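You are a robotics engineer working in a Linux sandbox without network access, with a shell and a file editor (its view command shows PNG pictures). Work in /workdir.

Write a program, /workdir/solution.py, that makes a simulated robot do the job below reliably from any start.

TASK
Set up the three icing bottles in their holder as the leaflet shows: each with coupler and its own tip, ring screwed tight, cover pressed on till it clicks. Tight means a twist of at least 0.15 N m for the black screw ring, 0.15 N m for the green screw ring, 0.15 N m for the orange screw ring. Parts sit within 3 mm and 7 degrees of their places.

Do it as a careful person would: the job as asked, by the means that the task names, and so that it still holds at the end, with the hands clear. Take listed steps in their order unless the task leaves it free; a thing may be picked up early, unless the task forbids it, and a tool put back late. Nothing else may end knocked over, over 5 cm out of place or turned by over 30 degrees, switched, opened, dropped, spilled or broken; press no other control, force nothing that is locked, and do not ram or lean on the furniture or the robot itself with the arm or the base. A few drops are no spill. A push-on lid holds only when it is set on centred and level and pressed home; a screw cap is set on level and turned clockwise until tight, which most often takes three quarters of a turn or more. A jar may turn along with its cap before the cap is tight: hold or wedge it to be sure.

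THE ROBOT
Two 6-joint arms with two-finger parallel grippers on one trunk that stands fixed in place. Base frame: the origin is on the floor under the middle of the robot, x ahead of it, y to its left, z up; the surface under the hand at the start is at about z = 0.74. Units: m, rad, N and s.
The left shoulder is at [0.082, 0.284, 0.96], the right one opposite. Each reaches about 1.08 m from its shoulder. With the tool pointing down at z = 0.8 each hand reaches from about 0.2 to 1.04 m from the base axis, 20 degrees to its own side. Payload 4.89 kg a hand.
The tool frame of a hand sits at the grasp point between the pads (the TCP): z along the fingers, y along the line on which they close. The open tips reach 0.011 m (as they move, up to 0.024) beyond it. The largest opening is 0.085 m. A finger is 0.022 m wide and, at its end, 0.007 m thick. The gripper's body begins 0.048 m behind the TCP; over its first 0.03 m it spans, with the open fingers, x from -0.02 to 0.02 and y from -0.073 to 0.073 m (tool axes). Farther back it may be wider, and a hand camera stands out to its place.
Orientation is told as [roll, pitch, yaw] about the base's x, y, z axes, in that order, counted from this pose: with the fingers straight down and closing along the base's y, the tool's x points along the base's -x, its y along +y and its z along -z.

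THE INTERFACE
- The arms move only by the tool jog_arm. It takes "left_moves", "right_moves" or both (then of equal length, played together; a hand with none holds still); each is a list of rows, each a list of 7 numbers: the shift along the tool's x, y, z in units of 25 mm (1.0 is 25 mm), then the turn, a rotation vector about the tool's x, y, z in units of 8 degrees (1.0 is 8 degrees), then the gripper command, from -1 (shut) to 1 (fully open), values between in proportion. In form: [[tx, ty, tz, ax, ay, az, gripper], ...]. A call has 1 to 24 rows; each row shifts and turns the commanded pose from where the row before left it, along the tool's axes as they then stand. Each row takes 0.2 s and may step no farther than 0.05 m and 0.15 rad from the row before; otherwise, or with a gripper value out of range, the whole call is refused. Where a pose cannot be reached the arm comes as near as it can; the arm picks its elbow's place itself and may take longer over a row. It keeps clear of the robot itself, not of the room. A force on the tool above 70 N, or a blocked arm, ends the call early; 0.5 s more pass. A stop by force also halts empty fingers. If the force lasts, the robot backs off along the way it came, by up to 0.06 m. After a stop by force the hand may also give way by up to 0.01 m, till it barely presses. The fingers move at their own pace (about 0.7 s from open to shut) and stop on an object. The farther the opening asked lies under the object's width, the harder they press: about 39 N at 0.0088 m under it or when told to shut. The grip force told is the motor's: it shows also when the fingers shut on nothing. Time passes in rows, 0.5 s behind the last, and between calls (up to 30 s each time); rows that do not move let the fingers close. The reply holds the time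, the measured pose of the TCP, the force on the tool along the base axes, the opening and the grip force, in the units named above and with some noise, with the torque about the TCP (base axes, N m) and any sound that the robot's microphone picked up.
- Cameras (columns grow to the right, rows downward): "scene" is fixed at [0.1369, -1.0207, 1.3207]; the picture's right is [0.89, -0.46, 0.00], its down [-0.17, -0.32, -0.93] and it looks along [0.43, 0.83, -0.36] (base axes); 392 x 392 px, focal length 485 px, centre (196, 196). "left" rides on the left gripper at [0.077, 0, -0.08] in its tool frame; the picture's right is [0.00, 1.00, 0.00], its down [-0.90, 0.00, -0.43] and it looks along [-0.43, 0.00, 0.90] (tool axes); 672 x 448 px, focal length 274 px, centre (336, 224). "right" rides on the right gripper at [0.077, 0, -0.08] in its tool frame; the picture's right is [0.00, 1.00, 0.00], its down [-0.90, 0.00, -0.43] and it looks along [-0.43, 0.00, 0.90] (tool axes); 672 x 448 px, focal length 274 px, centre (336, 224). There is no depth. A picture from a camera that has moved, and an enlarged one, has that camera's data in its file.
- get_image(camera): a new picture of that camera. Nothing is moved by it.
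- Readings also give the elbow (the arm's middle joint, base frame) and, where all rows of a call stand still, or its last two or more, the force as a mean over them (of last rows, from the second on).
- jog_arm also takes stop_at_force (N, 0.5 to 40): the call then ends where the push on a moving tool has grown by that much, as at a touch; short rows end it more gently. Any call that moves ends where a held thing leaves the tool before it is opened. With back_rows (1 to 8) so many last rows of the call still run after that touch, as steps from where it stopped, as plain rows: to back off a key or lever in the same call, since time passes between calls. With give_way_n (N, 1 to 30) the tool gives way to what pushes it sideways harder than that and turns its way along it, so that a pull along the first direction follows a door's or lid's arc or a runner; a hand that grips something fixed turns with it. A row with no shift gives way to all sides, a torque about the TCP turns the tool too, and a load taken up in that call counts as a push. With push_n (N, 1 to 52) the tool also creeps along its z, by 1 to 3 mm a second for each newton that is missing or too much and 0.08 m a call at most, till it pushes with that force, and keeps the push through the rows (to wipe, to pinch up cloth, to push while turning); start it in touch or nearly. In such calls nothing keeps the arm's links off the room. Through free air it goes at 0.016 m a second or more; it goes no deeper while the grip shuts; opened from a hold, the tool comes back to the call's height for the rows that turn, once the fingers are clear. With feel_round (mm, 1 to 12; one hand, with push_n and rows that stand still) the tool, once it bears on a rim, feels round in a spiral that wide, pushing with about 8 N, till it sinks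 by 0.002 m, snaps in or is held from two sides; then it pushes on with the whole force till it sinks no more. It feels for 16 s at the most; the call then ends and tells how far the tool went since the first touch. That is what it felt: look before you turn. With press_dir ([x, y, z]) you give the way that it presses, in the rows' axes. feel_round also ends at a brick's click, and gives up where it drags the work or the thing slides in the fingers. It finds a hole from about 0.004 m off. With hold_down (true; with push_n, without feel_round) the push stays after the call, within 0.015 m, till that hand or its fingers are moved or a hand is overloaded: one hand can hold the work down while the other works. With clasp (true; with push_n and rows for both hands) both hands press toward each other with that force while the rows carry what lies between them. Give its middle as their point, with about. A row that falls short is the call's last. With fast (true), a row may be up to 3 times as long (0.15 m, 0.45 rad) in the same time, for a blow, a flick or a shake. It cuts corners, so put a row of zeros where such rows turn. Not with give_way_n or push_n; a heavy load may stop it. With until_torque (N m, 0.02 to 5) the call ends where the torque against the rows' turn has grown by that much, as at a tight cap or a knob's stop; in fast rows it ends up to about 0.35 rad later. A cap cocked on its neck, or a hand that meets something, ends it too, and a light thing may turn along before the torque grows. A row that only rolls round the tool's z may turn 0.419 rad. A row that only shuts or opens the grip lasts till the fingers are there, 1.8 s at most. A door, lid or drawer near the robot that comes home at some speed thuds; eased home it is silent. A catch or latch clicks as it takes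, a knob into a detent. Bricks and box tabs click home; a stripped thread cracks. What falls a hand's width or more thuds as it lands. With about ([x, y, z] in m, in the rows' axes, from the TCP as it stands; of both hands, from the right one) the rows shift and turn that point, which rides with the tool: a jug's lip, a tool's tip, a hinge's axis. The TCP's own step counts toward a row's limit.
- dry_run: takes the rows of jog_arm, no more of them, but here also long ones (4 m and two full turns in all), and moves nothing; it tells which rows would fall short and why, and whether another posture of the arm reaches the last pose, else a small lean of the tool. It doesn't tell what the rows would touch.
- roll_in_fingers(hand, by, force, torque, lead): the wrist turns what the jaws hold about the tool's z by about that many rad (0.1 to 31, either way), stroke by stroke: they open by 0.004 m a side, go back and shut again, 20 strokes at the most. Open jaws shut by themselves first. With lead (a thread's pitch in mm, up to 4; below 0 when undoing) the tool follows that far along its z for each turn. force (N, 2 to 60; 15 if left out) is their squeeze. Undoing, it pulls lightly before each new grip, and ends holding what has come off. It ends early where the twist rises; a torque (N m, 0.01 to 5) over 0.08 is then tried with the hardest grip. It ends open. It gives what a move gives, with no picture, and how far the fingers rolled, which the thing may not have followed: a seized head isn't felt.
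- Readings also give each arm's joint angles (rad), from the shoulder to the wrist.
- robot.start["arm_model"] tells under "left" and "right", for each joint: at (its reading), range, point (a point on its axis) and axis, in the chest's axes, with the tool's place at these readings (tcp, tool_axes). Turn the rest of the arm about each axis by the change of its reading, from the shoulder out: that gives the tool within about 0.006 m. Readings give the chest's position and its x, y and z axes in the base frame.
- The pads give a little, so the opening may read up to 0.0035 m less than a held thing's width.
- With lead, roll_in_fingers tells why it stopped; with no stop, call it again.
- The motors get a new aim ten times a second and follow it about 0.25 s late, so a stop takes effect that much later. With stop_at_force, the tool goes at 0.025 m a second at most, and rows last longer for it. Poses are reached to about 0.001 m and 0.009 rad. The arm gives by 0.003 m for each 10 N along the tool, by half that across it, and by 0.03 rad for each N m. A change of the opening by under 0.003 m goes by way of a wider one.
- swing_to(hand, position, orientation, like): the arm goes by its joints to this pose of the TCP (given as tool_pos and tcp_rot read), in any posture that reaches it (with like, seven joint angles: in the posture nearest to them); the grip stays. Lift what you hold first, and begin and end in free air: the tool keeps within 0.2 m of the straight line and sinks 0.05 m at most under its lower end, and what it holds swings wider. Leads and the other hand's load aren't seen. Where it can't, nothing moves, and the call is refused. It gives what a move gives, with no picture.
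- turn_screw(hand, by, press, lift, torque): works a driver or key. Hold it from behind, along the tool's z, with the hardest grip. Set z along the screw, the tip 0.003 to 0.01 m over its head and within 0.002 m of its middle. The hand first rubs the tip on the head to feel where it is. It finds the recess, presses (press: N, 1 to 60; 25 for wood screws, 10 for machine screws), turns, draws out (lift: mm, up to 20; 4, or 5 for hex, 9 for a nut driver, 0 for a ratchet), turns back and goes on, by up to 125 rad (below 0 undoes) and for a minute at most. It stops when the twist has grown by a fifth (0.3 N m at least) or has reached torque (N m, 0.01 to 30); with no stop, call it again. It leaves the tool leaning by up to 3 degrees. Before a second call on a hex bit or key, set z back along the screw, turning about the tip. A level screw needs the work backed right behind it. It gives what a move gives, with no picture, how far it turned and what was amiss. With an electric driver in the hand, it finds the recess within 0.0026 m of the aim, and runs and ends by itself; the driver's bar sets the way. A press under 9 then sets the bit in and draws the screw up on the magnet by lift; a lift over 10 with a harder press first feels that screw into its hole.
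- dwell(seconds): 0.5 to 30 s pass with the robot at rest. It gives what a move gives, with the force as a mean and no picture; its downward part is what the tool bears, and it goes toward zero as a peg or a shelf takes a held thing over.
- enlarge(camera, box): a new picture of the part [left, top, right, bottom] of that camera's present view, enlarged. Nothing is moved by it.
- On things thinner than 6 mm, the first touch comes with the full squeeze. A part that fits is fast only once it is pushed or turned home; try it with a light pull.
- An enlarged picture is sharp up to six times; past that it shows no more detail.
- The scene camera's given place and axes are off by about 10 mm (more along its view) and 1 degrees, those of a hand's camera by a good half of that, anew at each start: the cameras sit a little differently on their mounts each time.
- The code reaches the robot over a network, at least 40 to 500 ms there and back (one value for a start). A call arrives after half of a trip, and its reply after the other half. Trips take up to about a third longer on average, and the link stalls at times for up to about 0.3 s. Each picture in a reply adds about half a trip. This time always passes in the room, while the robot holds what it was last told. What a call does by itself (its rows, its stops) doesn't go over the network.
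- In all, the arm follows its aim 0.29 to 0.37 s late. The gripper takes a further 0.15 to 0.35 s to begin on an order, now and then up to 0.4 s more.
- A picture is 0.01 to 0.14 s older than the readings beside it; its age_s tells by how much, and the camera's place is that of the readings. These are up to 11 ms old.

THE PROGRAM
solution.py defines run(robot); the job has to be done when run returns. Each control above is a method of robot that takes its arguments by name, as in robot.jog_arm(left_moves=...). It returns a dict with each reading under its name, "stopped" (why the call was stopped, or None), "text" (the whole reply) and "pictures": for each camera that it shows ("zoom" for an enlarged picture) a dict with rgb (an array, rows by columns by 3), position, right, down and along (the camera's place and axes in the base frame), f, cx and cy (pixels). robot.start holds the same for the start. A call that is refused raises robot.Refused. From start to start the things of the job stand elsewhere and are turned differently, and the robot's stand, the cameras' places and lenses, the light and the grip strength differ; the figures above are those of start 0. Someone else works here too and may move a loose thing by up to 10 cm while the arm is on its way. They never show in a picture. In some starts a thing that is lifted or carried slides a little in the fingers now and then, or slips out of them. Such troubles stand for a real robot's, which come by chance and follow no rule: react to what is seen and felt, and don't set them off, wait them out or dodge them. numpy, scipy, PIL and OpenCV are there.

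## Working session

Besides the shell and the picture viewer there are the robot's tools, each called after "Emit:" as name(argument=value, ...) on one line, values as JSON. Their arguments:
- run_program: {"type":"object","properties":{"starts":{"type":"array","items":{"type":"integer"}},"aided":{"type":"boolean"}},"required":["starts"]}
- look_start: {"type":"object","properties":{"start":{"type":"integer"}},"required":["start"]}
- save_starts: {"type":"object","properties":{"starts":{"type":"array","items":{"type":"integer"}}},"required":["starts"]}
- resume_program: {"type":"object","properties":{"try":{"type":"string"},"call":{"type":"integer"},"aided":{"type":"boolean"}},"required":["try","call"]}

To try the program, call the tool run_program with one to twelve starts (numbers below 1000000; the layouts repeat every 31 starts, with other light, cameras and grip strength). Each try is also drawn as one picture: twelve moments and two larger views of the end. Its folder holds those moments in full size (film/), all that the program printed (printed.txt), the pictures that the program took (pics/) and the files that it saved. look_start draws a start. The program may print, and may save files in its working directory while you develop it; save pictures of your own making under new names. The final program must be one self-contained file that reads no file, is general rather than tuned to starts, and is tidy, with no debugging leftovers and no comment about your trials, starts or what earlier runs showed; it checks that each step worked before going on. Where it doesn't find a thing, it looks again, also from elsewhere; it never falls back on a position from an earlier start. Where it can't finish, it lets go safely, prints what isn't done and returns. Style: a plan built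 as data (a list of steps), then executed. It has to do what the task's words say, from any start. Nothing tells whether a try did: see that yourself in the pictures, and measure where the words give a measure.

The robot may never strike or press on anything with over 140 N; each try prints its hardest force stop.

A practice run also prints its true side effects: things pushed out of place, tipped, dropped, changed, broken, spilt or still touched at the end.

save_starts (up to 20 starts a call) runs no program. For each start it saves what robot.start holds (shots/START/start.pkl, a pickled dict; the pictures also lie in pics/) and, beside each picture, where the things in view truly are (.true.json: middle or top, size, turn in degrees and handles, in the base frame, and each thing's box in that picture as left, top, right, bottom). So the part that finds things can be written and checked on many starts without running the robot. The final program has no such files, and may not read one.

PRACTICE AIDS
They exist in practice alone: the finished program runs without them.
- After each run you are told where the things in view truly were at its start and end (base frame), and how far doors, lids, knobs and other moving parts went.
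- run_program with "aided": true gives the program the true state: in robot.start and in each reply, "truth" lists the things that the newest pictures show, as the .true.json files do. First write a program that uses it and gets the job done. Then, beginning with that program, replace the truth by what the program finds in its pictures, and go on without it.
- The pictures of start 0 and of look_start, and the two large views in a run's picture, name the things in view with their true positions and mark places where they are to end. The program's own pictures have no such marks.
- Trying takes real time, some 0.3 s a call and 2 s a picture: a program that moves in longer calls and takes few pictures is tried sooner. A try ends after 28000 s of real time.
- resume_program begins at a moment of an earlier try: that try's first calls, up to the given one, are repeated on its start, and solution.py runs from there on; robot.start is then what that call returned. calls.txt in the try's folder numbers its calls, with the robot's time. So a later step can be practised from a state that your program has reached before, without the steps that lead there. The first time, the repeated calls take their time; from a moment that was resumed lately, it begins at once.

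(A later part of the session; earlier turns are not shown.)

```bash
cd /workdir && cat src/a_core.py src/b_shapes.py
```

```text
"""Sets up three icing bottles in their holder: bottle, coupler, tip, screw ring, cover."""
import itertools
from dataclasses import dataclass, field, replace
from functools import cache, cached_property, lru_cache, reduce

import cv2
import numpy as np
from scipy import ndimage
from scipy.spatial.transform import Rotation

# ---------------------------------------------------------------- geometry

MM = 0.001
UP = np.array([0.0, 0.0, 1.0])
TABLE_Z = 0.740
BOARD_Z = TABLE_Z + 0.012


class Trouble(Exception):
    """An attempt did not work; the step may be tried again."""


def rot(vector):
    return cv2.Rodrigues(np.asarray(vector, float))[0]


def rot_y(angle):
    return rot([0, angle, 0])


def rot_z(angle):
    return rot([0, 0, angle])


def turn_of(matrix):
    return Rotation.from_matrix(matrix).as_rotvec()


def length(vectors):
    return np.sqrt(np.einsum("...i,...i", vectors, vectors))


def unit(vectors):
    return vectors / (length(vectors)[..., None] + 1e-12)


def wrap(angle, period=2 * np.pi):
    return (angle + period / 2) % period - period / 2


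def leaning(axis):
    """The shortest turn that takes the vertical to an axis, as a rotation vector."""
    return unit(np.array([-axis[1], axis[0] + 1e-9, 0])) * np.arccos(np.clip(axis[2], -1, 1))


def lattice(*axes):
    return np.stack(np.meshgrid(*axes, indexing="ij"), -1)


@dataclass(frozen=True, eq=False)
class Pose:
    p: np.ndarray
    R: np.ndarray

    def __matmul__(self, other):
        return Pose(self.p + self.R @ other.p, self.R @ other.R)

    def inverse(self):
        return Pose(-self.p @ self.R, self.R.T)

    def world(self, points):
        return np.asarray(points) @ self.R.T + self.p

    def local(self, points):
        return (points - self.p) @ self.R

    def shifted(self, shift):
        return Pose(self.p + shift, self.R)

    @property
    def axis(self):
        return self.R[:, 2]

    @property
    def tilt(self):
        return np.arccos(np.clip(self.R[2, 2], -1, 1))

    @property
    def yaw(self):
        level = rot(-leaning(self.axis)) @ self.R
        return np.arctan2(level[1, 0], level[0, 0])


def level_pose(x, y, z, yaw=0.0):
    return Pose(np.array([x, y, z], float), rot_z(yaw))


def box_distance(points, low, high):
    """Signed distance from points to an axis-aligned box."""
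    over = np.maximum(np.subtract(low, points), np.subtract(points, high))
    return length(np.maximum(over, 0)) + np.minimum(reduce(np.maximum, over.T).T, 0)


def box_corners(low, high):
    return np.array(list(itertools.product(*zip(low, high))))


# ---------------------------------------------------------------- the arms

DOWN = np.diag([-1.0, 1.0, -1.0])
FULL_OPENING = 0.085
CAMERA_MOUNT = Pose(np.array([0.0765, 0.0, -0.080]), rot_y(-0.4436) @ rot_z(np.pi / 2))


def tool_axes(yaw, pitch=0.0):
    """Fingers down, turned by yaw; a positive pitch raises the camera's side."""
    return rot_z(yaw) @ rot_y(pitch) @ DOWN


def tip_reach(opening):
    """How far the finger tips stand beyond the TCP; they swing on parallel links."""
    return np.sqrt(0.0575 ** 2 - (opening / 2 - 0.0057) ** 2) - 0.033


def gripper_boxes(opening):
    """Pads, finger backs, knuckles, links and palm as (low, high) corners in the tool frame."""
    y, z = opening / 2, tip_reach(opening)
    half = [(0.011, y, y + 0.0075, z - 0.0375, z),
            (0.009, y + 0.007, y + 0.0145, z - 0.045, z - 0.006),
            (0.014, y + 0.001, y + 0.022, z - 0.055, z - 0.036),
            (0.020, y, y + 0.034, z - 0.075, z - 0.043),
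            (0.020, 0.0, min(y + 0.055, 0.075), -0.105, z - 0.080),
            (0.038, 0.0, 0.020, -0.105, -0.060)]
    return [((-x, min(s * a, s * b), back), (x, max(s * a, s * b), front))
            for x, a, b, back, front in half for s in (1, -1)]


@cache
def hand_boxes(opening):
    """The gripper, the wrist and the camera with its bracket."""
    return np.array(gripper_boxes(opening) + [((-0.040, -0.040, -0.320), (0.040, 0.040, -0.100)),
                                              ((-0.057, -0.023, -0.126), (0.101, 0.023, -0.082))])


@cache
def hand_corners(opening):
    return np.vstack([box_corners(low, high) for low, high in hand_boxes(opening)])


class Arm:
    """One arm: kinematics, latest readings, and the part it holds and how."""

    def __init__(self, robot, name):
        self.robot, self.name = robot, name
        self.side = 1 if name == "left" else -1
        self.heard = ""
        self.note(robot.start)
        self.asked_opening = FULL_OPENING
        self.mount = CAMERA_MOUNT
        self.load = self.hold = None
        model = robot.start["arm_model"][name]
        joints = np.array(model["point"] + [model["tcp"]])
        across = np.array(model["axis"][1])
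        links = np.diff(joints, axis=0)
        flat = length(links - np.outer(links @ across, across))
        self.base = joints[0] + robot.start["chest position"]
        self.offset = (joints[5] - joints[0]) @ across
        self.upper, self.fore = flat[2:4]
        self.wrist = abs(links[5] @ model["axis"][5])
        self.hand = abs((links[5] + links[6]) @ model["axis"][6])
        self.limits = np.array(model["range"])

    def read(self, what):
        return np.array(self.reply[f"{self.name}_{what}"])

    def note(self, reply):
        self.reply = reply
        self.heard += str(reply.get("heard") or "")
        turn = Rotation.from_euler("xyz", self.read("tcp_rot")).as_matrix()
        self.pose = Pose(self.read("tool_pos"), turn @ DOWN)
        self.opening = float(self.read("opening"))

    def posture(self, pose):
        """Joint angles and the line elbow - forearm's end - wrist for a tool pose, or None."""
        wrist = pose.p - self.hand * pose.axis
        x, y, z = wrist - self.base
        if np.hypot(x, y) < abs(self.offset) + 0.06:
            return None
        heading = np.arctan2(y, x) - np.arcsin(self.offset / np.hypot(x, y))
        plane = rot_z(heading)
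        m = plane.T @ pose.R @ DOWN
        pitch = np.arctan2(m[0, 2], m[2, 2])
        roll = -np.arcsin(np.clip(m[1, 2], -1, 1))
        out = plane[:2, 0] @ [x, y] - self.wrist * np.cos(pitch)
        rise = z + self.wrist * np.sin(pitch)
        cosine = ((out ** 2 + rise ** 2 - self.upper ** 2 - self.fore ** 2)
                  / (2 * self.upper * self.fore))
        if not np.cos(self.limits[3, 1] - 0.2) < cosine < 0.965 or abs(roll) > 1.25 or out < 0.1:
            return None
        bend = np.arccos(cosine)
        lift = np.arctan2(out, rise) - np.arctan2(self.fore * np.sin(bend),
                                                  self.upper + self.fore * cosine)
        angles = np.array([-self.side * heading, lift, 0, bend, lift + bend - pitch,
                           np.pi / 2 + self.side * roll, self.side * np.arctan2(m[1, 0], m[1, 1])])
        if np.any(angles < 0.97 * self.limits[:, 0]) or np.any(angles > 0.97 * self.limits[:, 1]):
            return None
        line = [[self.upper * np.sin(lift), 0, self.upper * np.cos(lift)],
                [out, 0, rise], [out, self.offset, rise]]
        return angles, np.vstack([self.base + line @ plane.T, wrist])

    def lean_and_spin(self, pose):
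        """The tool's lean, and its yaw counted so that the last joint stays in its range."""
        upright = Pose(pose.p, pose.R @ DOWN)
        posture = self.posture(pose)
        angles = posture[0] if posture else self.read("joint angles")
        near = self.side * (angles[6] - angles[0])
        return leaning(upright.axis), near + wrap(upright.yaw - near)

    def line(self, start, end, step=0.045):
        """Poses, one for each row, along the straight way between two poses."""
        (lean0, spin0), (lean1, spin1) = self.lean_and_spin(start), self.lean_and_spin(end)
        turn = np.hypot(length(lean1 - lean0), spin1 - spin0) + length(np.cross(lean0, lean1)) / 2
        count = int(max(length(end.p - start.p) / step, turn / 0.135)) + 1
        return [Pose(start.p + t * (end.p - start.p),
                     rot(lean0 + t * (lean1 - lean0)) @ tool_axes(spin0 + t * (spin1 - spin0)))
                for t in np.arange(1, count + 1) / count]

    def rows(self, start, poses):
        steps = [a.inverse() @ b for a, b in zip([start] + poses, poses)]
        grip = np.clip(2 * self.asked_opening / FULL_OPENING - 1, -1, 1)
        return [np.r_[s.p / 0.025, np.degrees(turn_of(s.R)) / 8, grip].round(6).tolist()
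                for s in steps]

    def follow(self, poses, **options):
        """Runs through poses; tells whether it came to the last one without a stop."""
        for first in range(0, len(poses), 24):
            batch = poses[first:first + 24]
            rows = self.rows(poses[first - 1] if first else self.pose, batch)
            self.note(self.robot.jog_arm(**{f"{self.name}_moves": rows}, **options))
            miss = self.pose.inverse() @ batch[-1]
            if self.reply["stopped"] or length(miss.p) > 0.02 or length(turn_of(miss.R)) > 0.07:
                return False
        return True

    def move(self, *poses, step=0.045, **options):
        """Goes straight from pose to pose, with a pause at each so as not to cut the corner."""
        legs = zip((self.pose,) + poses, poses)
        return self.follow([pose for a, b in legs for pose in self.line(a, b, step) + [b]],
                           **options)

    def swing(self, pose):
        self.note(self.robot.swing_to(
            hand=self.name, position=pose.p.tolist(), like=self.read("joint angles").tolist(),
            orientation=Rotation.from_matrix(pose.R @ DOWN).as_euler("xyz").tolist()))

    def settle(self, pose, tolerance):
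        """Comes to a nearby pose precisely; as tiny moves are ignored, it corrects from above."""
        aim = pose
        self.swing(aim)
        for _ in range(6):
            miss = (pose.p - self.pose.p) * [1, 1, 0]
            if self.reply["stopped"] or length(miss) < tolerance:
                return
            aim = aim.shifted(0.7 * miss)
            self.swing(aim.shifted(3 * MM * UP))
            self.swing(aim)

    def press(self, force, **options):
        """Creeps straight down until the hand pushes with a force."""
        for _ in range(4):
            self.follow([self.pose] * 12, push_n=force, press_dir=(-UP @ self.pose.R).tolist(),
                        **options)
            if self.reply["stopped"] or self.read("force")[2] > 0.6 * force:
                return

    def grip(self, opening):
        self.asked_opening = round(float(np.clip(opening, 0, FULL_OPENING)), 4)
        self.follow([self.pose])

    def roll(self, angle, torque, lead):
        """Turns what is between the fingers clockwise; tells whether the torque was reached."""
        self.note(self.robot.roll_in_fingers(hand=self.name, by=angle, force=20, torque=torque,
                                             lead=lead))
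        return "rose to the torque" in (self.reply["stopped"] or "")

    def holds(self, width):
        return abs(self.opening - width) < 2.5 * MM

    def carried(self):
        """The load with the pose that it has now."""
        return replace(self.load, pose=self.pose @ self.hold)


# ---------------------------------------------------------------- shapes of the things

def spread(weights, count):
    """Evenly spaced samples over weighted items: item indices, fractions, weight per sample."""
    total = np.cumsum(weights)
    marks = (np.arange(count) + 0.5) * total[-1] / count
    index = np.searchsorted(total, marks)
    return index, (total[index] - marks) / weights[index], total[-1] / count


class Shape:
    """A turned part, given by its cut (radius, height in mm); flats make it a rounded square."""
    SIDES = 48
    CELL = 0.2 * MM
    RAY = np.geomspace(1.2 * MM, 90 * MM, 36)[:, None, None]
    bright_inside = False

    def __init__(self, cut, rests, flats=((0, 0),)):
        self.cut = np.array(cut, float) * MM
        self.flats = np.array(flats, float) * MM
        self.rests = np.radians(rests)
        self.square = bool(self.flats.any())
        self.height = self.cut[:, 1].max()
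        self.middle = UP * self.height / 2
        angles = (np.arange(self.SIDES) + 0.5) * 2 * np.pi / self.SIDES
        ways = np.c_[np.cos(angles), np.sin(angles), 0 * angles]
        self.mesh = np.array([r * ways + self.flat(z) * np.sign(r * ways) + z * UP
                              for r, z in self.cut])
        self.points = self.mesh.reshape(-1, 3)
        self.radius = length(self.points - self.middle).max()
        self.around = np.roll(self.mesh, -1, 1) - self.mesh
        self.along = np.roll(self.mesh, -1, 0) - self.mesh
        self.areas = np.cross((self.around + np.roll(self.around, -1, 0)) / 2, self.along)
        self.creases = (unit(self.areas) * np.roll(unit(self.areas), 1, 0)).sum(-1) < 0.6
        self.skin = np.vstack([self.points[::3], self.scatter(length(self.areas), 600)])
        self.bounds = self.points.min(0), self.points.max(0)
        solid = np.zeros((600, 200), np.uint8)
        cv2.fillPoly(solid, [np.round(self.cut / self.CELL + [0, 5]).astype(np.int32)], 1)
        self.solid = cv2.erode(solid, np.ones((3, 3), np.uint8)).astype(bool)

    def flat(self, z):
        return np.interp(z, self.flats[:, 1], self.flats[:, 0])

    def visible(self, points, eye):
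        ray = points + self.RAY * unit(eye - points)
        radius = length(np.maximum(abs(ray[..., :2]) - self.flat(ray[..., 2:]), 0))
        rows = np.clip(ray[..., 2] / self.CELL + 5.5, 0, 599).astype(int)
        return ~self.solid[rows, np.minimum(radius / self.CELL + 0.5, 199).astype(int)].any(0)

    def outline(self, eye, count):
        """Points and tangents of the edges seen from eye, and the length each stands for."""
        sight = unit(eye - self.mesh)
        front = (self.areas * sight).sum(-1) > 0
        below = np.roll(front, 1, 0)
        sides, rims = front != np.roll(front, 1, 1), (front != below) | (self.creases & front)
        starts = np.vstack([self.mesh[sides], self.mesh[rims]])
        steps = np.vstack([self.along[sides], self.around[rims]])
        way = unit(eye - self.middle)
        index, part, share = spread(length(steps - np.outer(steps @ way, way)), count)
        points = starts[index] + part[:, None] * steps[index]
        seen = self.visible(points, eye)
        return points[seen], unit(steps[index][seen]), share

    def scatter(self, weights, count):
        index, part, _ = spread(weights.ravel(), count)
        other = (np.arange(count) * 0.618) % 1
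        return (self.points[index] + part[:, None] * self.around.reshape(-1, 3)[index]
                + other[:, None] * self.along.reshape(-1, 3)[index])

    def surface(self, eye):
        """Points of the surface seen from eye."""
        points = self.scatter(np.maximum((self.areas * unit(eye - self.mesh)).sum(-1), 0), 120)
        return points[self.visible(points, eye)]


class HolderTop:
    """The white top of the holder with its three pockets and colour dots."""
    HALF = np.array([0.132, 0.045])
    HEIGHT, DEPTH = 0.0318, 0.0238
    PITCH, POCKET, BRIDGE = 0.084, 0.023, 0.038
    DOT_Y, DOT = -0.034, 0.007
    middle = np.zeros(3)
    bright_inside = True

    def __init__(self):
        edges = []
        for x in (-self.PITCH, 0, self.PITCH):
            for k in range(4):
                out, side, _ = rot_z(k * np.pi / 2).T
                edges += [([x, 0, 0] + self.POCKET * (out + t * side), out)
                          for t in np.linspace(-0.8, 0.8, 9)]
            for k in range(12):
                out = rot_z(k * np.pi / 6)[:, 0]
                edges.append(([x, self.DOT_Y, 0] + self.DOT * out, out))
        for s in (-1, 1):
            edges += [([*self.HALF * (t, s), 0], [0, -s, 0]) for t in np.linspace(-0.9, 0.9, 20)]
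            edges += [([*self.HALF * (s, t), 0], [-s, 0, 0]) for t in np.linspace(-0.7, 0.7, 8)]
        self.points, to_white = np.array(edges, float).transpose(1, 0, 2)
        self.tangents = np.cross(to_white, UP)

    def outline(self, eye, count):
        return self.points, self.tangents, 5 * MM

    def borders(self, points):
        """How far points lie on the white side of the rim, the three pockets and the three dots."""
        flat, places = points[..., :2], (-self.PITCH, 0, self.PITCH)
        return np.array([-box_distance(flat, -self.HALF, self.HALF)]
                        + [box_distance(flat - [x, 0], -self.POCKET, self.POCKET) for x in places]
                        + [length(flat - [x, self.DOT_Y]) - self.DOT for x in places])


def tip_shape(top, height, bore, rest):
    cut = [(7.3, 0), (10.75, 0), (10.75, 1), (9.1, 1), (9.1, 9.7), (top, height),
           (bore, height), (bore, height - 3), (7, 10)]
    return Shape(cut, (0, rest, 180))


HOLDER = HolderTop()
BOTTLE = Shape([(0, 0), (5.3, 0), (7.3, 2.9), (7.3, 66), (5.2, 70.2), (14, 76.5), (13.2, 80),
                (13.2, 83.5), (14, 85), (14, 92), (10.5, 92), (10.5, 78.5), (0, 78.5)],
               (0, 90, 180), flats=((14.5, 70.2), (0, 76.5)))
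COUPLER = Shape([(5, 0), (8.6, 0), (10, 1.8), (10, 8), (13.4, 8), (13.4, 10.6), (6.5, 10.6),
                 (6.5, 18.4), (4.7, 23), (3.3, 23)], (0, 62, 125, 180))
RING = Shape([(14.5, 0), (18.3, 0), (18.3, 14.2), (17.5, 16), (12.5, 16), (12.5, 21), (11.6, 22),
              (9.8, 22), (9.8, 13.5), (14.5, 13.5)], (0, 90, 180))
COVER = Shape([(12.8, 0), (15.2, 0), (14.5, 16.4), (9.2, 33.2), (7.2, 34.9), (0, 36), (0, 33.5),
               (7, 32), (12.6, 15)], (0, 92, 107, 180))
ROUND_TIP = tip_shape(1.3, 34, 0.7, 107)
GRASS_TIP = tip_shape(6.4, 26, 0.7, 99)
STAR_TIP = tip_shape(4.8, 34, 2, 101)


@dataclass(frozen=True)
class Kind:
    """How a kind of part is held and where it belongs; heights are from the part's foot."""
    name: str
    width: float    # between the pads
    waists: tuple   # heights at which the pads may hold it, the best first
    bite: float     # how far the finger tips reach past the waist
    seat: float     # of its foot above the pocket's floor, when set in place
    entry: float    # how far above its seat it may first touch
    short: float    # how far above its seat the hand may come to a stop with it
    guide: str      # the kind of part that it has to be centred on


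KINDS = {kind.name: kind for kind in (
    Kind("bottle", 0.0440, (0.056, 0.042, 0.028), 0.012, 0.0, 0.024, 0.005, None),
    Kind("coupler", 0.0265, (0.0093,), 0.0035, 0.084, 0.008, 0.004, "bottle"),
    Kind("tip", 0.0175, (0.0055,), 0.003, 0.0946, 0.0125, 0.003, "coupler"),
    Kind("ring", 0.0362, (0.008,), 0.005, 0.0895, 0.015, 0.0025, "bottle"),
    Kind("cover", 0.0300, (0.008, 0.013), 0.005, 0.098, 0.007, 0.003, "ring"))}
THREAD_TRAVEL = 0.0075
```

```bash
cd /workdir && cat src/c_view.py; cat tail.py ed.py odd.py tro.sh show.sh build.sh
```

```text
# ---------------------------------------------------------------- pictures and edge fitting

RED, GREEN, BLUE = range(3)


class View:
    """A picture of a hand's camera, placed by the tool's reading and the camera's mount.

    Large derived images are kept for the latest few views only, to spare memory.
    """
    OPPONENTS = np.float32([[0.2, 0.2, 0.2], [1, -1, 0], [0.4, 0.4, -0.8]])
    LAMP_LIGHT = np.float32([0.15, 0, -0.14])
    DIRECTIONS = 8
    SKY = 9.0

    def __init__(self, picture, tool, mount, opening):
        self.rgb, self.f = picture["rgb"], picture["f"]
        self.centre = np.array([picture["cx"], picture["cy"]]) - 0.5
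        self.tool, self.opening = tool, opening
        self.faint = 0.016 + 4 / self.f
        self.place(mount)

    @property
    @lru_cache(maxsize=4)
    def smooth(self):
        return cv2.GaussianBlur(self.rgb.astype(np.float32), (0, 0), 0.5 + self.f / 2500)

    def tone(self, channel):
        return np.log(self.smooth[..., channel] + 25)

    def place(self, mount, margin=1.5 * MM):
        """Sets the camera's pose; of all that hides the view, only the gripper stays marked."""
        self.mount, self.camera = mount, self.tool @ mount
        self.hidden_below = np.zeros(self.rgb.shape[:2], np.uint16)
        for low, high in gripper_boxes(self.opening):
            corners = box_corners(np.subtract(low, margin), np.add(high, margin))
            self.hide(self.hull(self.tool.world(corners)), self.SKY)
        self.explained = self.hidden_below > 0

    def hull(self, points):
        """The pixels that a convex thing covers."""
        corners = cv2.convexHull(np.clip(self.project(points), -2e4, 2e4).round().astype(np.int32))
        return cv2.fillConvexPoly(np.zeros(self.rgb.shape[:2], np.uint8), corners, 1) > 0

    def hide(self, mask, height):
        self.hidden_below[mask] = np.maximum(self.hidden_below[mask], round(height / MM))

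    def project(self, points):
        x, y, z = self.camera.R.T @ (points.reshape(-1, 3).T - self.camera.p[:, None])
        pixels = np.array([x, y]) * (self.f / np.maximum(z, 0.005)) + self.centre[:, None]
        return pixels.T.reshape(*points.shape[:-1], 2)

    def ground(self, height):
        """For each pixel, the point where its ray comes down to a height."""
        pixels = lattice(*map(np.arange, self.rgb.shape[:2]), [self.f])[:, :, 0, [1, 0, 2]]
        rays = (pixels - [*self.centre, 0]) @ self.camera.R.T
        return self.camera.p + rays * (self.camera.p[2] - height) / np.maximum(-rays[..., 2:], 1)

    @staticmethod
    def pick(image, pixels, how=cv2.INTER_LINEAR, outside=0):
        """The image's values at a table of pixels."""
        return cv2.remap(image, pixels.astype(np.float32, order="C"), None, how, borderValue=outside)

    def shows(self, pixels, heights):
        return self.pick(self.hidden_below, pixels, cv2.INTER_NEAREST, self.SKY / MM) < heights / MM

    def read(self, image, points):
        """The image's values at a table of points; NaN where they are out of sight."""
        pixels = self.project(points)
        return np.where(self.shows(pixels, points[..., 2]), self.pick(image, pixels), np.nan)

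    def scale(self, point):
        """Pixels per metre at a point."""
        return self.f / max(self.camera.local(point)[2], 0.02)

    @cached_property
    def paints(self):
        """For each colour of part, which pixels may have it, as packed bits."""
        red, green, blue = cv2.split(np.log(self.smooth + 8) - self.LAMP_LIGHT)
        redness, yellowness = red - green, green - blue
        light = np.maximum(red, green)
        light -= np.percentile(light, 85)
        masks = {"green": (redness < -0.08) & (yellowness > 0.15) & (light < -0.1),
                 "orange": (redness > 0.34 + 0.12 * yellowness) & (yellowness > 0.33),
                 "pink": (redness > yellowness + 0.15) & (yellowness < 0.36),
                 "gold": (yellowness > np.maximum(0.45, 2 * redness + 0.15))
                 & (abs(redness - 0.22) < 0.28)}
        plain = (np.hypot(redness, yellowness) < 0.6) & ~np.any(list(masks.values()), 0)
        masks.update(black=plain & (light < -0.7), plain=plain & (light > -1))
        return {name: np.packbits(mask, 1) for name, mask in masks.items()}

    def painted(self, paint):
        return np.unpackbits(self.paints[paint], 1, self.rgb.shape[1]).astype(np.float32)

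    @cached_property
    def edges(self):
        """The indices of the pixels on edges, how clear the edges are, and their directions."""
        tones = np.log(self.smooth + 25) @ self.OPPONENTS.T
        dx, dy = (cv2.Scharr(tones, -1, *order, scale=1 / 16) for order in ((1, 0), (0, 1)))
        cosine, sine = (dx * dx - dy * dy).sum(-1), 2 * (dx * dy).sum(-1)
        power, angle = np.hypot(cosine, sine), np.arctan2(sine, cosine) / 2
        slopes = [(5000 * np.sqrt(power) * f(angle)).astype(np.int16) for f in (np.cos, np.sin)]
        clear = cv2.Canny(*slopes, 50, 90, L2gradient=True) * power / (power + self.faint ** 2)
        index = np.flatnonzero(clear)
        return index.astype(np.int32), clear.flat[index], angle.flat[index]

    @property
    @lru_cache(maxsize=4)
    def edge_maps(self):
        """For each direction, how near a pixel is to a clear edge that runs so (0 to 255)."""
        index, clear, angle = self.edges
        width, maps = self.f / 200, []
        for way in np.arange(self.DIRECTIONS) * np.pi / self.DIRECTIONS:
            along = np.zeros(self.rgb.shape[:2], np.float32)
            along.flat[index] = clear * (abs(wrap(angle - way, np.pi)) < 0.42) * 2.6 * width
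            maps.append(cv2.convertScaleAbs(cv2.GaussianBlur(along, (0, 0), width)))
        return np.array(maps)

    def clutter(self):
        """How much unexplained edges of crossing directions lie round each pixel."""
        strong = cv2.LUT(self.edge_maps * ~self.explained,
                         np.linspace(0, 1, 256, dtype=np.float32) ** 6)
        near = np.array([cv2.GaussianBlur(cv2.pyrDown(layer), (0, 0), 2.5) for layer in strong])
        return 9 * cv2.pyrUp(np.sqrt(np.multiply(*np.split(near, 2))).mean(0))

    def edge_support(self, shape, pose, shifts):
        """For each shift of a pose, the length of its edges that have edges near in the picture."""
        points, _, normals, share = self.edges_of(shape, pose, 100)
        angle = np.arctan2(normals[:, 1], normals[:, 0])
        direction = np.round(angle * self.DIRECTIONS / np.pi) % self.DIRECTIONS
        pixels = self.project(points + shifts[:, None])
        shown = self.shows(pixels, points[:, 2])
        pixels[..., 1] += direction * len(self.rgb)
        near = self.pick(self.edge_maps.reshape(-1, self.rgb.shape[1]), pixels) / 255
        return share * ((near - 0.25) * shown).sum(1)

    def edges_of(self, shape, pose, count=200):
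        """A shape's edge points, their pixels and normals in the picture, and their spacing."""
        points, tangents, share = shape.outline(pose.local(self.camera.p), count)
        pixels = self.project(pose.world(points))
        way = unit(self.project(pose.world(points + 0.1 * MM * tangents)) - pixels)
        return pose.world(points), pixels, way[:, ::-1] * [1, -1], share

    def match(self, shape, pose, reach):
        """Seeks the picture's edges across a shape's edges.

        Gives the points, the directions across them, how far off the edges lie (m),
        how clear they are (0 to 1) and the length that each point stands for.
        """
        points, pixels, normals, share = self.edges_of(shape, pose)
        span = max(reach * self.scale(pose.world(shape.middle)), 1.2)
        steps = np.arange(-int(2 * span) - 8, int(2 * span) + 9) / 2
        lines = pixels[:, None] + steps[:, None] * normals[:, None]
        aside = normals[:, None, ::-1] * [0.7, -0.7]
        left, right = (self.pick(self.smooth, lines + s * aside, cv2.INTER_CUBIC) for s in (-1, 1))
        values = (left + right) / 2
        level = (values[:, 10:] + values[:, :-10]) / 2 + 25
        rise, skew = (values[:, 7:-3] - values[:, 3:-7]) / level, (left - right)[:, 5:-5] / level
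        if shape.bright_inside:
            slope = rise[..., 2] * level[..., 2] / level[..., 2].mean(1, keepdims=True)
        else:
            slope = length(rise @ self.OPPONENTS.T) - length(skew @ self.OPPONENTS.T)
        slope = np.maximum(slope, 0)
        before, at, after, steps = slope[:, :-2], slope[:, 1:-1], slope[:, 2:], steps[6:-6]
        peaks = at * (at >= before) * (at > after)
        best = (np.arange(len(at)), (peaks * np.exp(-(steps / span) ** 2)).argmax(1))
        bend = np.maximum(2 * at[best] - before[best] - after[best], 1e-6)
        shift = steps[best[1]] + np.clip((after[best] - before[best]) / bend, -1, 1) / 4
        clear = peaks[best] ** 2 / (peaks[best] ** 2 + self.faint ** 2)
        local = self.camera.local(points)
        across = np.c_[normals, -(normals * local[:, :2]).sum(1) / local[:, 2]]
        offsets = shift * local[:, 2] / self.f / length(across)
        ok = self.shows(lines[:, 4:-4:2], points[:, 2:]).all(1)
        return points[ok], unit(across[ok]) @ self.camera.R.T, offsets[ok], clear[ok], share


def motion_rows(points, across, frame):
    """How a small shift and turn of a frame, in its own axes, moves points across edges."""
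    return np.c_[across @ frame.R, np.cross(points - frame.p, across) @ frame.R]


def nudge(twist):
    return Pose(twist[:3], rot(twist[3:]))


def robust_step(rows, offsets, weights, noise, slack, drift):
    """A least-squares step that ignores outliers; slack tells how far each value may drift."""
    stiffness = np.diag(1 / np.square(np.maximum(slack, 1e-7)))
    step = np.zeros(len(slack))
    for width in (3, 2, 1, 1):
        w = weights / (noise ** 2 + ((offsets - rows @ step) / width) ** 2)
        step = np.linalg.solve(rows.T @ (rows * w[:, None]) + stiffness,
                               rows.T @ (w * offsets) - stiffness @ drift)
    return step


FREE = np.array([0.01, 0.01, 0.01, 0.3, 0.3, 0.3])
SLIDING = FREE * [1, 1, 0, 0, 0, 1]
GRIPPED = FREE * [0.02, 0.02, 0, 0, 0, 0]
SLIPPING = FREE * [1, 0.02, 1, 0.05, 1, 0.05]


def refine(shape, pose, views, slack, reach=3 * MM, axes=np.eye(3)):
    """Moves a pose, as far as slack allows along axes, until its edges lie on the pictures'."""
    drift = np.zeros(6)
    for reach in np.geomspace(reach, 0.45 * MM, 4 + int(reach / MM)):
        found = [view.match(shape, pose, reach)[:4] for view in views]
        points, across, offsets, clear = map(np.concatenate, zip(*found))
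        frame = Pose(pose.world(shape.middle), axes)
        step = robust_step(motion_rows(points, across, frame), offsets, clear / 10,
                           reach / 4, slack, drift)
        drift += step
        pose = frame @ nudge(step) @ frame.inverse() @ pose
    return pose


def agreement(shape, pose, views):
    """The share of a shape's edges that the pictures confirm, and the edges' length in view."""
    hits = total = 0.0
    for view in views:
        tolerance = 0.25 * MM + 0.5 / view.scale(pose.world(shape.middle))
        _, _, offsets, clear, share = view.match(shape, pose, 1.5 * tolerance)
        hits += share * (clear * np.exp(-0.5 * (offsets / tolerance) ** 2)).sum()
        total += share * len(clear)
    return hits / (total + 1e-9), total / max(len(views), 1)


def calibrate(views, holder):
    """The mount of one hand's camera and the holder's pose that fit all views of the holder.

    A last unknown takes up how far the lens's blur spreads white into dark.
    """
    mount, drift = CAMERA_MOUNT, np.zeros(13)
    slack = np.r_[SLIDING, 0.01, 0.01, 0.015, 0.02, 0.02, 0.02, 100]
    for reach in np.array([16, 14, 10, 8, 5, 3, 2, 1.5, 1.5]) * MM:
        rows, offsets, weights = [], [], []
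        for view in views:
            view.place(mount, margin=reach / 2 + MM)
            points, across, offset, clear, _ = view.match(HOLDER, holder, reach)
            rows.append(np.c_[motion_rows(points, across, holder),
                              -motion_rows(points, across, view.camera),
                              view.camera.local(points)[:, 2] / view.f])
            offsets.append(offset)
            weights.append(clear)
        step = robust_step(*map(np.concatenate, (rows, offsets, weights)), reach / 6, slack, drift)
        drift += step
        holder, mount = holder @ nudge(step[:6]), mount @ nudge(step[6:12])
    for view in views:
        view.place(mount)
    return mount, holder


def plan_view(views, image_of, points):
    """The median of the views' images at a table of points; NaN where none shows them."""
    layers = np.empty((len(views), *points.shape[:2]), np.float16)
    for layer, view in zip(layers, views):
        layer[:] = np.nan_to_num(view.read(image_of(view), points), nan=np.inf)
    layers.sort(0)
    count = np.isfinite(layers).sum(0, keepdims=True)
    middle = np.concatenate([np.maximum(count - 1, 0) // 2, count // 2])
    median = np.take_along_axis(layers, middle, 0).mean(0, dtype=np.float32)
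    return np.where(count[0] > 0, median, np.nan)


def work_area(z, cell):
    return lattice(np.arange(0.3, 1.15, cell), np.arange(-0.7, 0.7, cell), [z])[:, :, 0]


def spot_holder(views):
    """The holder's rough pose: where a plan view looks most like its top."""
    cell = 4 * MM
    grid = work_area(BOARD_Z + HOLDER.HEIGHT, cell)
    plan = plan_view(views, lambda view: view.tone(BLUE), grid)
    plan = np.nan_to_num(plan, nan=np.nanmedian(plan))
    patch = lattice(*[np.arange(-40, 41) * cell] * 2, [0])[:, :, 0]
    found = []
    for yaw in np.radians(np.arange(0, 180, 3)):
        contrasts = []
        for border in HOLDER.borders(patch @ rot_z(yaw))[:4]:
            white, dark = (abs(border - s * 0.009) < 0.007 for s in (1, -1))
            contrasts.append(cv2.filter2D(plan, -1, white / white.sum() - dark / dark.sum()))
        score = np.min(contrasts, 0) + np.mean(contrasts, 0)
        found.append((score.max(), yaw, grid.reshape(-1, 3)[score.argmax()]))
    _, yaw, centre = max(found, key=lambda entry: entry[0])
    return Pose(centre, rot_z(yaw))


def orient_holder(views, holder):
    """Turns the holder's frame so that its dots lie at -y: black at -x, orange at +x."""
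    dots = np.array([[[k * HOLDER.PITCH, HOLDER.DOT_Y, 0] for k in (-1, 0, 1)]])
    poses = (holder, holder @ level_pose(0, 0, 0, np.pi))
    tones = plan_view(views, lambda view: view.tone(BLUE), np.vstack([p.world(dots) for p in poses]))
    return poses[np.nanmean(tones, 1).argmin()]


# ======== development tail
import sys, time, pickle, traceback
_run = run
def _f(a, k=1e3, n=1): return str(np.round(np.asarray(a, float) * k, n).tolist()).replace(', ', ' ')
def _P(p): return 'None' if p is None else f'{_f(p.p)} t{np.degrees(p.tilt):.1f}'
def _t(p): return p and (p.p, p.R)
class Spy:
    def __init__(s, r): s.r, s.start, s.Refused, s.n, s.pic, s.t, s.truth, s.t0 = r, r.start, r.Refused, 0, 0, 0, [], time.time()
    def __getattr__(s, name):
        def call(**k):
            s.n += 1
            rep = getattr(s.r, name)(**k); s.t = rep.get('time_s', s.t)
            if rep.get('pictures'): s.pic += 1; s.truth = rep.get('truth', [])
            h = k.get('hand') or ('left' if 'left_moves' in k else 'right')
            opt = {a: b for a, b in k.items() if a in ('stop_at_force', 'push_n', 'feel_round', 'by')}
            if name in ('jog_arm', 'swing_to', 'roll_in_fingers'):
                line = f"{name} {h[0]} {opt} {_f(rep[h+'_tool_pos'])} F{_f(rep[h+'_force'],1)} M{_f(rep[h+'_moment'],1,2)} w{rep[h+'_opening']*1e3:.1f} {rep.get('fingers rolled','')} {rep.get('heard') or ''} {rep['stopped'] or ''}"
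                if name == 'swing_to': line += ' err' + _f(np.array(rep[h+'_tool_pos']) - k['position'])
                L('!' if rep['stopped'] or rep.get('heard') else '-' if 'push_n' in k or 'by' in k else '.', line)
            return rep
        return call
def L(tag, *a): print(tag, f'c{SPY.n} p{SPY.pic} {SPY.t:.0f}s', *a)
def tru(c):
    T = sorted(SPY.truth, key=lambda t: length(t['centre'] - c))[:1]
    return ''.join(f" TRUE {t['name'][:12]} {_f(t['centre']-c)} t{t['tilt']}" for t in T)
def wrapm(owner, name, after, before=None):
    g = globals(); f = getattr(owner, name) if owner else g[name]
    def w(*a, **k):
        b = before and before(*a, **k); r = f(*a, **k); after(r, b, *a, **k); return r
    setattr(owner, name, w) if owner else g.__setitem__(name, w)
Q = []; META = []
def _q():
    s = ' '.join(f'{q:.2f}' for q in Q[:2]) + (f' max{max(Q[2:]):.2f}' if Q[2:] else ''); Q.clear(); return s
def state(w):
    sc = w.scene
    return dict(board=sc.board, leaflet=_t(sc.leaflet), holder=_t(sc.holder), parts=[(_t(p.pose), p.seated) for p in sc.parts],
                arms=[(_t(a.mount), a.load and a.load.name, _t(a.hold), _t(a.pose), a.asked_opening) for a in w.arms])
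def _pic(v, b, w, arm, part=None):
    with open('meta.pkl', 'ab') as f: pickle.dump(dict(pic=SPY.pic, call=SPY.n, hand=arm.name, tool=_t(v.tool), w=v.opening, f=v.f, c=v.centre + .5, part=part and part.name, state=state(w), truth=SPY.truth), f)
wrapm(Looker, 'picture', _pic)
wrapm(Scene, 'judge', lambda r, b, *a: Q.append(r.quality))
wrapm(Worker, 'reseat', lambda *a: 0, lambda w, p: print('reseat', p.name))
_pre = lambda s, p, *a: (Q.clear(), p.pose)[1]
wrapm(Scene, 'track', lambda r, b, s, p, v: L('t', 'track', p.name[:13], r, len(v), _q(), _P(p.pose), 'd' + _f(p.pose.p - b.p), ('seat' + _f(p.pose.p - s.seat(p).p)) if p.seated else '', tru(p.centre)), _pre)
wrapm(Scene, 'still_there', lambda r, b, s, p, v: L('t', 'still', r, _q(), tru(p.centre)), _pre)
wrapm(Scene, 'track_held', lambda r, b, s, p, v, t: L('t', 'held', p.name[:13], _q(), r and f'd{_f((r.world(p.shape.middle) - p.centre) @ t.R, n=2)} ax{_f(r.axis @ t.R, 57.3)}', tru(r.world(p.shape.middle) if r else p.centre)), _pre)
AG = [0]
wrapm(None, 'agreement', lambda r, b, *a: AG.__setitem__(0, r))
wrapm(Scene, 'track_holder', lambda r, b, s, *a: L('t', 'holder', r, _f(AG[0], 1, 2), _f(s.holder.p - b.p, n=2), f'{np.degrees(wrap(s.holder.yaw - b.yaw)):.2f}'), lambda s, *a: s.holder)
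wrapm(Scene, 'find', lambda r, b, s, ps, v: L('t', 'find', len(v), f'{time.process_time()-b:.0f}cpu', [(p.name[:13], _P(p.pose)) for p in ps if len(ps) < 6 or not p.pose or p.pose.tilt > .1]), lambda *a: time.process_time())
wrapm(None, 'calibrate', lambda r, b, v, h: L('t', 'cal', len(v), _f(r[0].p), _f(r[1].p), f'{np.degrees(r[1].yaw):.2f}', _f(agreement(HOLDER, r[1], v), 1, 2)))
wrapm(None, 'plan_grasp', lambda g, b, s, a, p: L('g', 'grasp', p.name[:13], g and f'{g.arm.name} direct={g.direct} lean{180-np.degrees(g.tool.tilt):.0f} hold{np.degrees(hold_pitch(g.tool.inverse() @ p.pose)):.0f} open{g.opening*1e3:.0f} {_f(g.tool.p)}'))
def _step(w, st):
    L('#', st.words, f'real {time.time()-SPY.t0:.0f} cpu {time.process_time():.0f}')
    with open('steps.pkl', 'ab') as f: pickle.dump(dict(call=SPY.n, words=st.words, state=state(w)), f)
wrapm(None, 'execute', lambda *a: 0, _step)
def run(robot):
    global SPY
    out = sys.stdout; sys.stdout = open('o.txt', 'w', buffering=1); SPY = Spy(robot)
    try: _run(SPY)
    except Exception: traceback.print_exc(file=sys.stdout)
    L('#', 'end', f'real {time.time()-SPY.t0:.0f}'); sys.stdout = out
def sub(f,a,b,n=1):
    import glob
    f=glob.glob(f'/workdir/src/{f}_*')[0] if len(f)==1 else f
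    s=open(f).read(); assert s.count(a)>=1,(f,a); open(f,'w').write(s.replace(a,b) if n==0 else s.replace(a,b,n))
def span(f,a,b,new):
    import glob
    f=glob.glob(f'/workdir/src/{f}_*')[0] if len(f)==1 else f
    s=open(f).read(); i=s.index(a); j=s.index(b,i+1) if b else len(s); open(f,'w').write(s[:i]+new+s[j:])
import sys,re,glob
# prints the lines of the logs that are out of the ordinary
for d in sorted(glob.glob(f'runs/{sys.argv[1]}*')):
    L=open(d+'/o.txt').read().splitlines(); print('==',d,L[-1][:40]); n=0; nd=0; last=''
    for l in L:
        w=l.split(); show=False
        if not w: continue
        if w[0]=='g': n=0; show='direct=False' in l and ('hold0' not in l and 'hold-0' not in l) and len(sys.argv)>2 or 'None' in l
        elif w[0]=='t':
            q=[float(x) for x in re.findall(r'(?<= )0\.\d\d(?= )|(?<=max)0\.\d\d',l.split('[')[0])]
            if w[3] in('track','still','held'): show=not q or max(q)<.65 or 'False' in l
            if w[3]=='held':
                n+=1; m=re.search(r'd\[([^]]*)\]',l); show|=n>1 or not m or max(abs(float(x)) for x in m[1].split())>.8
            if w[3]=='holder': v=re.findall(r'\[([^]]*)\]',l); show=float(v[0].split()[0])<.75 or max(abs(float(x)) for x in v[1].split())>1.2
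            if w[3]=='cal': show=float(w[-2][1:])<.75
            if w[3]=='find': show='None' in l or int(w[4])<20
        elif w[0]=='!': show=not re.search('snap $|rose to the torque',l)
        elif w[0]=='-': show='push_n' in l and "n': 4" not in l
        elif w[0] not in '.#':
            show=not l.startswith('All three') and not (l.startswith('Not done') and nd); nd+=l.startswith('Not done')
        if show: print(re.sub(r" M\[[^]]*\]|'|jog_arm |; the commanded.*| \d+s(?= )",'',l)[:170])
#!/bin/bash
for d in runs/$1_start*; do echo "== $d $(tail -1 $d/o.txt)"; awk '{if(match($2,/^c[0-9]+$/)) c=$2} !/^[.tg#-] /&&!/snap $|rose to the torque/{ if(/^Not done/&&nd++)next; print (/^!/?"":c), $0} /feel_round/{print}' $d/o.txt | sed "s/jog_arm //; s/stop_at_force/saf/; s/'//g; s/ M\[[^]]*\]//" | cut -c1-${W:-150} | head -${2:-14}; done
#!/bin/bash
# show.sh run from to [all]
awk -v a="$2" -v b="$3" '{if(match($2,/^c[0-9]+$/)) c=substr($2,2)+0; if(c>=a&&c<=b)print}' runs/$1/o.txt | ( [ -n "$4" ] && cat || grep -v '^\.' ) | sed "s/jog_arm //; s/stop_at_force/saf/; s/'//g" | cut -c1-${W:-200}
#!/bin/sh
cd /workdir; cat src/*.py > solution.py; [ "$1" = final ] || cat tail.py $1 >> solution.py; python -c "import solution"
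```

```bash
cd /workdir && grep -n "tip" runs/014_start53/o.txt | cut -c1-200 | head -40; echo; grep -n "tip" runs/014_start56/o.txt | cut -c1-200 | head -30
```

```text
137:t c172 p65 362s track coupler for t True 2 0.82 0.83 [734.9 3.1 752.0] t0.0 d[-0.1 -0.1 -0.0]   TRUE tip coupler [0.1 -0.1 -0.5] t0
140:t c176 p67 368s track coupler for t True 2 0.90 0.90 [735.0 3.0 752.0] t0.0 d[0.1 -0.1 0.0]   TRUE tip coupler [0.0 -0.0 -0.5] t0
143:t c178 p68 373s still True 0.91  TRUE tip coupler [0.0 -0.0 -0.5] t0
151:t c186 p71 385s held coupler for t 0.60 0.63 max0.63 d[0.24 -0.0 0.0] ax[-0.1 -0.0 -57.3]  TRUE tip coupler [0.5 -0.3 -0.5] t1
169:t c205 p73 414s track coupler for t True 2 0.78 0.86 [633.6 182.4 844.0] t0.0 d[0.3 -0.6 -0.0]   TRUE tip coupler [0.4 -0.4 -0.5] t0
173:t c209 p75 422s track coupler for t True 2 0.89 0.91 [765.8 468.9 752.0] t0.0 d[-0.1 -0.0 -0.0]   TRUE tip coupler [0.2 0.1 -0.5] t0
176:t c213 p77 428s track coupler for t True 2 0.92 0.93 [765.9 468.8 752.0] t0.0 d[0.1 -0.1 -0.0]   TRUE tip coupler [0.1 0.2 -0.5] t0
179:t c215 p78 432s still True 0.92  TRUE tip coupler [0.1 0.2 -0.5] t0
187:t c223 p81 444s held coupler for t 0.72 0.67 max0.67 d[-0.39 0.05 -0.0] ax[0.1 0.0 -57.3]  TRUE tip coupler [-0.1 -0.3 -0.2] t0
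197:t c234 p83 465s track coupler for t True 2 0.85 0.85 [574.0 123.0 844.0] t0.0 d[-0.2 0.4 0.0]   TRUE tip coupler [-0.0 -0.0 -0.5] t0
201:t c238 p85 472s track coupler for t True 2 0.91 0.91 [758.7 173.9 752.0] t0.0 d[-0.4 -0.2 -0.0]   TRUE tip coupler [0.3 0.1 -0.5] t0
204:t c242 p87 478s track coupler for t True 2 0.88 0.90 [758.9 174.0 752.0] t0.0 d[0.2 0.1 -0.0]   TRUE tip coupler [0.1 0.0 -0.5] t0
207:t c244 p88 481s still True 0.91  TRUE tip coupler [0.1 0.0 -0.5] t0
215:t c252 p91 494s held coupler for t 0.92 0.87 max0.87 d[-0.0 0.13 0.0] ax[0.2 0.0 -57.3]  TRUE tip coupler [0.5 -0.4 -0.1] t1
231:t c269 p93 521s track coupler for t True 2 0.82 0.85 [517.8 62.1 844.0] t0.0 d[0.5 -0.4 0.0]   TRUE tip coupler [0.2 -0.1 -0.5] t0
232:# c269 p93 521s fit the silver round tip real 586 cpu 63
256:fit the silver round tip: the fingers missed the silver round tip
309:t c353 p120 699s track coupler for t True 1 0.82 [633.4 182.2 844.0] t0.0 d[-0.3 0.5 -0.0] seat[0.0 -0.1 -0.0]  TRUE tip coupler [0.6 -0.2 -0.5] t0
321:# c365 p123 720s fit the gold grass tip real 743 cpu 78
338:t c383 p130 757s track coupler for t True 1 0.80 [574.1 122.9 844.0] t0.0 d[-0.0 -0.4 -0.0] seat[-0.3 -0.0 -0.0]  TRUE tip coupler [-0.1 0.1 -0.5] t0
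360:# c405 p133 788s fit the pink star tip real 800 cpu 80
363:t c409 p135 795s track pink star tip True 2 0.74 0.75 [502.9 -71.9 752.0] t0.0 d[0.1 -0.0 -0.0]   TRUE pink star ti [0.1 -0.1 0.0] t0
366:t c413 p137 801s track pink star tip True 2 0.78 0.78 [502.9 -72.0 752.0] t0.0 d[-0.0 -0.2 0.0]   TRUE pink star ti [0.1 0.0 -0.0] t0
367:g c413 p137 801s grasp pink star tip right direct=True lean0 hold-0 open37 [502.9 -72.0 778.9]
376:t c422 p140 818s track coupler for t True 1 0.81 [517.6 62.5 844.0] t0.0 d[-0.2 0.3 -0.0] seat[0.3 -0.1 -0.0]  TRUE tip coupler [0.4 -0.5 -0.5] t0
377:t c423 p141 818s held pink star tip 0.76 0.77 max0.77 d[-0.18 0.07 -0.0] ax[-0.1 0.0 -57.3]  TRUE pink star ti [0.1 -0.6 0.3] t0
397:t c444 p143 850s track pink star tip True 2 0.77 0.77 [517.3 62.9 854.6] t0.0 d[-0.3 0.3 -0.0]   TRUE pink star ti [-0.3 0.1 -0.6] t0
568:t c618 p184 1413s track black cover True 2 0.80 0.87 [630.3 -79.0 752.0] t0.0 d[0.5 -0.1 0.0]   TRUE black tip co [-0.3 -0.0 -1.0] t0
571:t c622 p186 1419s track black cover True 2 0.78 0.79 [630.0 -78.7 752.0] t0.0 d[-0.3 0.2 0.0]   TRUE black tip co [-0.0 -0.3 -1.0] t0
574:t c624 p187 1423s still True 0.89  TRUE black tip co [-0.0 -0.3 -1.0] t0
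582:t c632 p190 1436s held black cover 0.38 0.84 max0.88 d[0.54 0.14 -1.85] ax[1.6 0.1 -57.3]  TRUE black tip co [0.2 0.1 -1.3] t0
596:t c647 p192 1461s track black cover True 2 0.82 0.84 [633.4 183.4 858.0] t0.0 d[-0.2 -0.0 0.0]   TRUE black tip co [-0.4 -0.4 -1.0] t0
600:t c651 p194 1470s track green cover True 2 0.79 0.83 [475.1 -245.2 752.0] t0.0 d[0.6 -0.4 0.0]   TRUE green tip co [-0.1 0.2 -1.0] t0
603:t c655 p196 1476s track green cover True 2 0.83 0.88 [475.2 -245.0 752.0] t0.0 d[0.1 0.2 0.0]   TRUE green tip co [-0.2 -0.0 -1.0] t0
606:t c657 p197 1481s still True 0.86  TRUE green tip co [-0.2 -0.0 -1.0] t0
614:t c665 p200 1495s held green cover 0.74 0.86 max0.88 d[1.29 0.18 -2.06] ax[3.4 0.3 -57.2]  TRUE green tip co [1.3 -0.2 -2.2] t0
624:t c676 p202 1516s track green cover True 2 0.71 0.81 [574.6 123.1 859.3] t0.7 d[-0.1 0.0 1.3]   TRUE green tip co [0.6 -0.2 -2.3] t0
628:t c680 p204 1524s track orange cover True 2 0.77 0.90 [600.2 -346.8 775.0] t179.5 d[0.1 -0.1 -1.0]   TRUE orange tip c [-0.0 -0.2 -0.0] t180
631:t c684 p206 1530s track orange cover True 2 0.89 0.90 [600.3 -346.8 775.0] t179.5 d[0.1 -0.0 -0.0]   TRUE orange tip c [-0.1 -0.2 -0.0] t180
634:t c686 p207 1535s still True 0.93  TRUE orange tip c [-0.1 -0.2 -0.0] t180

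147:t c182 p65 353s track coupler for t True 2 0.91 0.93 [721.9 142.9 752.0] t0.0 d[-0.1 -0.2 0.0]   TRUE tip coupler [0.1 0.1 -0.5] t0
150:t c186 p67 358s track coupler for t True 2 0.87 0.92 [722.0 143.0 752.0] t0.0 d[0.1 0.0 -0.0]   TRUE tip coupler [-0.0 0.0 -0.5] t0
153:t c188 p68 362s still True 0.92  TRUE tip coupler [-0.0 0.0 -0.5] t0
161:t c196 p71 373s held coupler for t 0.92 0.93 max0.93 d[0.01 -0.0 0.0] ax[0.2 -0.0 -57.3]  TRUE tip coupler [-0.2 0.5 -0.4] t0
169:t c205 p73 390s track coupler for t True 2 0.85 0.84 [803.2 207.6 844.0] t0.0 d[0.5 0.2 0.0]   TRUE tip coupler [-0.2 0.4 -0.5] t0
173:t c209 p75 397s track coupler for t True 2 0.89 0.90 [589.7 172.1 752.0] t0.0 d[-0.5 -0.2 -0.0]   TRUE tip coupler [0.3 -0.1 -0.5] t0
176:t c213 p77 402s track coupler for t True 2 0.82 0.92 [589.9 172.2 752.0] t0.0 d[0.2 0.1 -0.0]   TRUE tip coupler [0.1 -0.2 -0.5] t0
179:t c215 p78 406s still True 0.90  TRUE tip coupler [0.1 -0.2 -0.5] t0
187:t c223 p81 418s held coupler for t 0.89 0.91 max0.91 d[0.14 -0.02 0.0] ax[0.1 0.0 -57.3]  TRUE tip coupler [0.3 -0.2 0.1] t0
195:t c232 p83 435s track coupler for t True 2 0.84 0.85 [806.4 124.9 844.0] t0.0 d[-0.9 0.6 0.0]   TRUE tip coupler [0.6 0.1 -0.5] t0
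199:t c236 p85 442s track coupler for t True 2 0.71 0.91 [538.2 267.7 738.6] t0.2 d[0.1 -0.1 -1.4]   TRUE tip coupler [-0.2 0.3 0.9] t0
202:t c240 p87 448s track coupler for t True 2 0.76 0.90 [538.1 267.7 739.8] t0.2 d[-0.1 -0.0 1.2]   TRUE tip coupler [-0.1 0.3 -0.3] t0
205:t c242 p88 452s still True 0.92  TRUE tip coupler [-0.1 0.3 -0.3] t0
213:t c250 p91 464s held coupler for t 0.93 0.93 max0.93 d[0.01 -0.02 0.0] ax[-0.1 -0.0 -57.3]  TRUE tip coupler [-0.2 -0.3 -0.3] t0
233:t c271 p93 493s track coupler for t True 2 0.84 0.84 [811.4 40.5 844.0] t0.0 d[0.0 -0.2 0.0]   TRUE tip coupler [0.6 -0.5 -0.5] t0
234:# c271 p93 493s fit the silver round tip real 551 cpu 60
258:fit the silver round tip: the fingers missed the silver round tip
295:t c338 p115 630s track coupler for t True 1 0.89 [803.4 207.8 844.0] t0.0 d[-0.1 -0.2 -0.0] seat[0.4 -0.0 -0.0]  TRUE tip coupler [-0.4 0.2 -0.5] t0
317:# c360 p118 660s fit the gold grass tip real 686 cpu 67
333:t c377 p125 688s track coupler for t True 1 0.91 [806.8 125.1 844.0] t0.0 d[0.3 -0.1 -0.0] seat[-0.6 0.5 -0.0]  TRUE tip coupler [0.2 -0.1 -0.5] t0
343:# c387 p128 706s fit the pink star tip real 721 cpu 69
347:t c392 p130 719s track pink star tip True 2 0.77 0.79 [819.8 -287.1 752.0] t0.0 d[0.1 -0.3 -0.0]   TRUE pink star ti [0.2 0.1 -0.0] t0
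350:t c396 p132 725s track pink star tip True 2 0.75 0.79 [819.8 -287.0 752.0] t0.0 d[-0.0 0.1 -0.0]   TRUE pink star ti [0.2 0.0 0.0] t0
351:g c396 p132 725s grasp pink star tip right direct=True lean0 hold0 open37 [819.8 -287.0 778.9]
360:t c405 p135 742s track coupler for t True 1 0.89 [811.2 40.3 844.0] t0.0 d[0.2 -0.2 -0.0] seat[0.2 -0.4 -0.0]  TRUE tip coupler [0.8 -0.3 -0.5] t0
361:t c406 p136 742s held pink star tip 0.78 0.84 max0.76 d[-0.15 -0.02 -0.0] ax[0.2 0.0 -57.3]  TRUE pink star ti [-0.2 -0.3 0.2] t1
381:t c427 p138 772s track pink star tip True 2 0.80 0.81 [810.7 40.6 854.6] t0.0 d[-0.5 0.3 0.0]   TRUE pink star ti [0.3 0.4 -0.6] t0
579:t c629 p187 1376s track black cover True 2 0.81 0.84 [835.0 -232.9 752.0] t0.0 d[0.1 -0.3 0.0]   TRUE black tip co [-0.0 -0.1 -1.0] t0
582:t c633 p189 1382s track black cover True 2 0.76 0.82 [835.0 -233.0 752.0] t0.0 d[-0.0 -0.1 0.0]   TRUE black tip co [0.0 -0.0 -1.0] t0
585:t c635 p190 1387s still True 0.87  TRUE black tip co [0.0 -0.0 -1.0] t0
```

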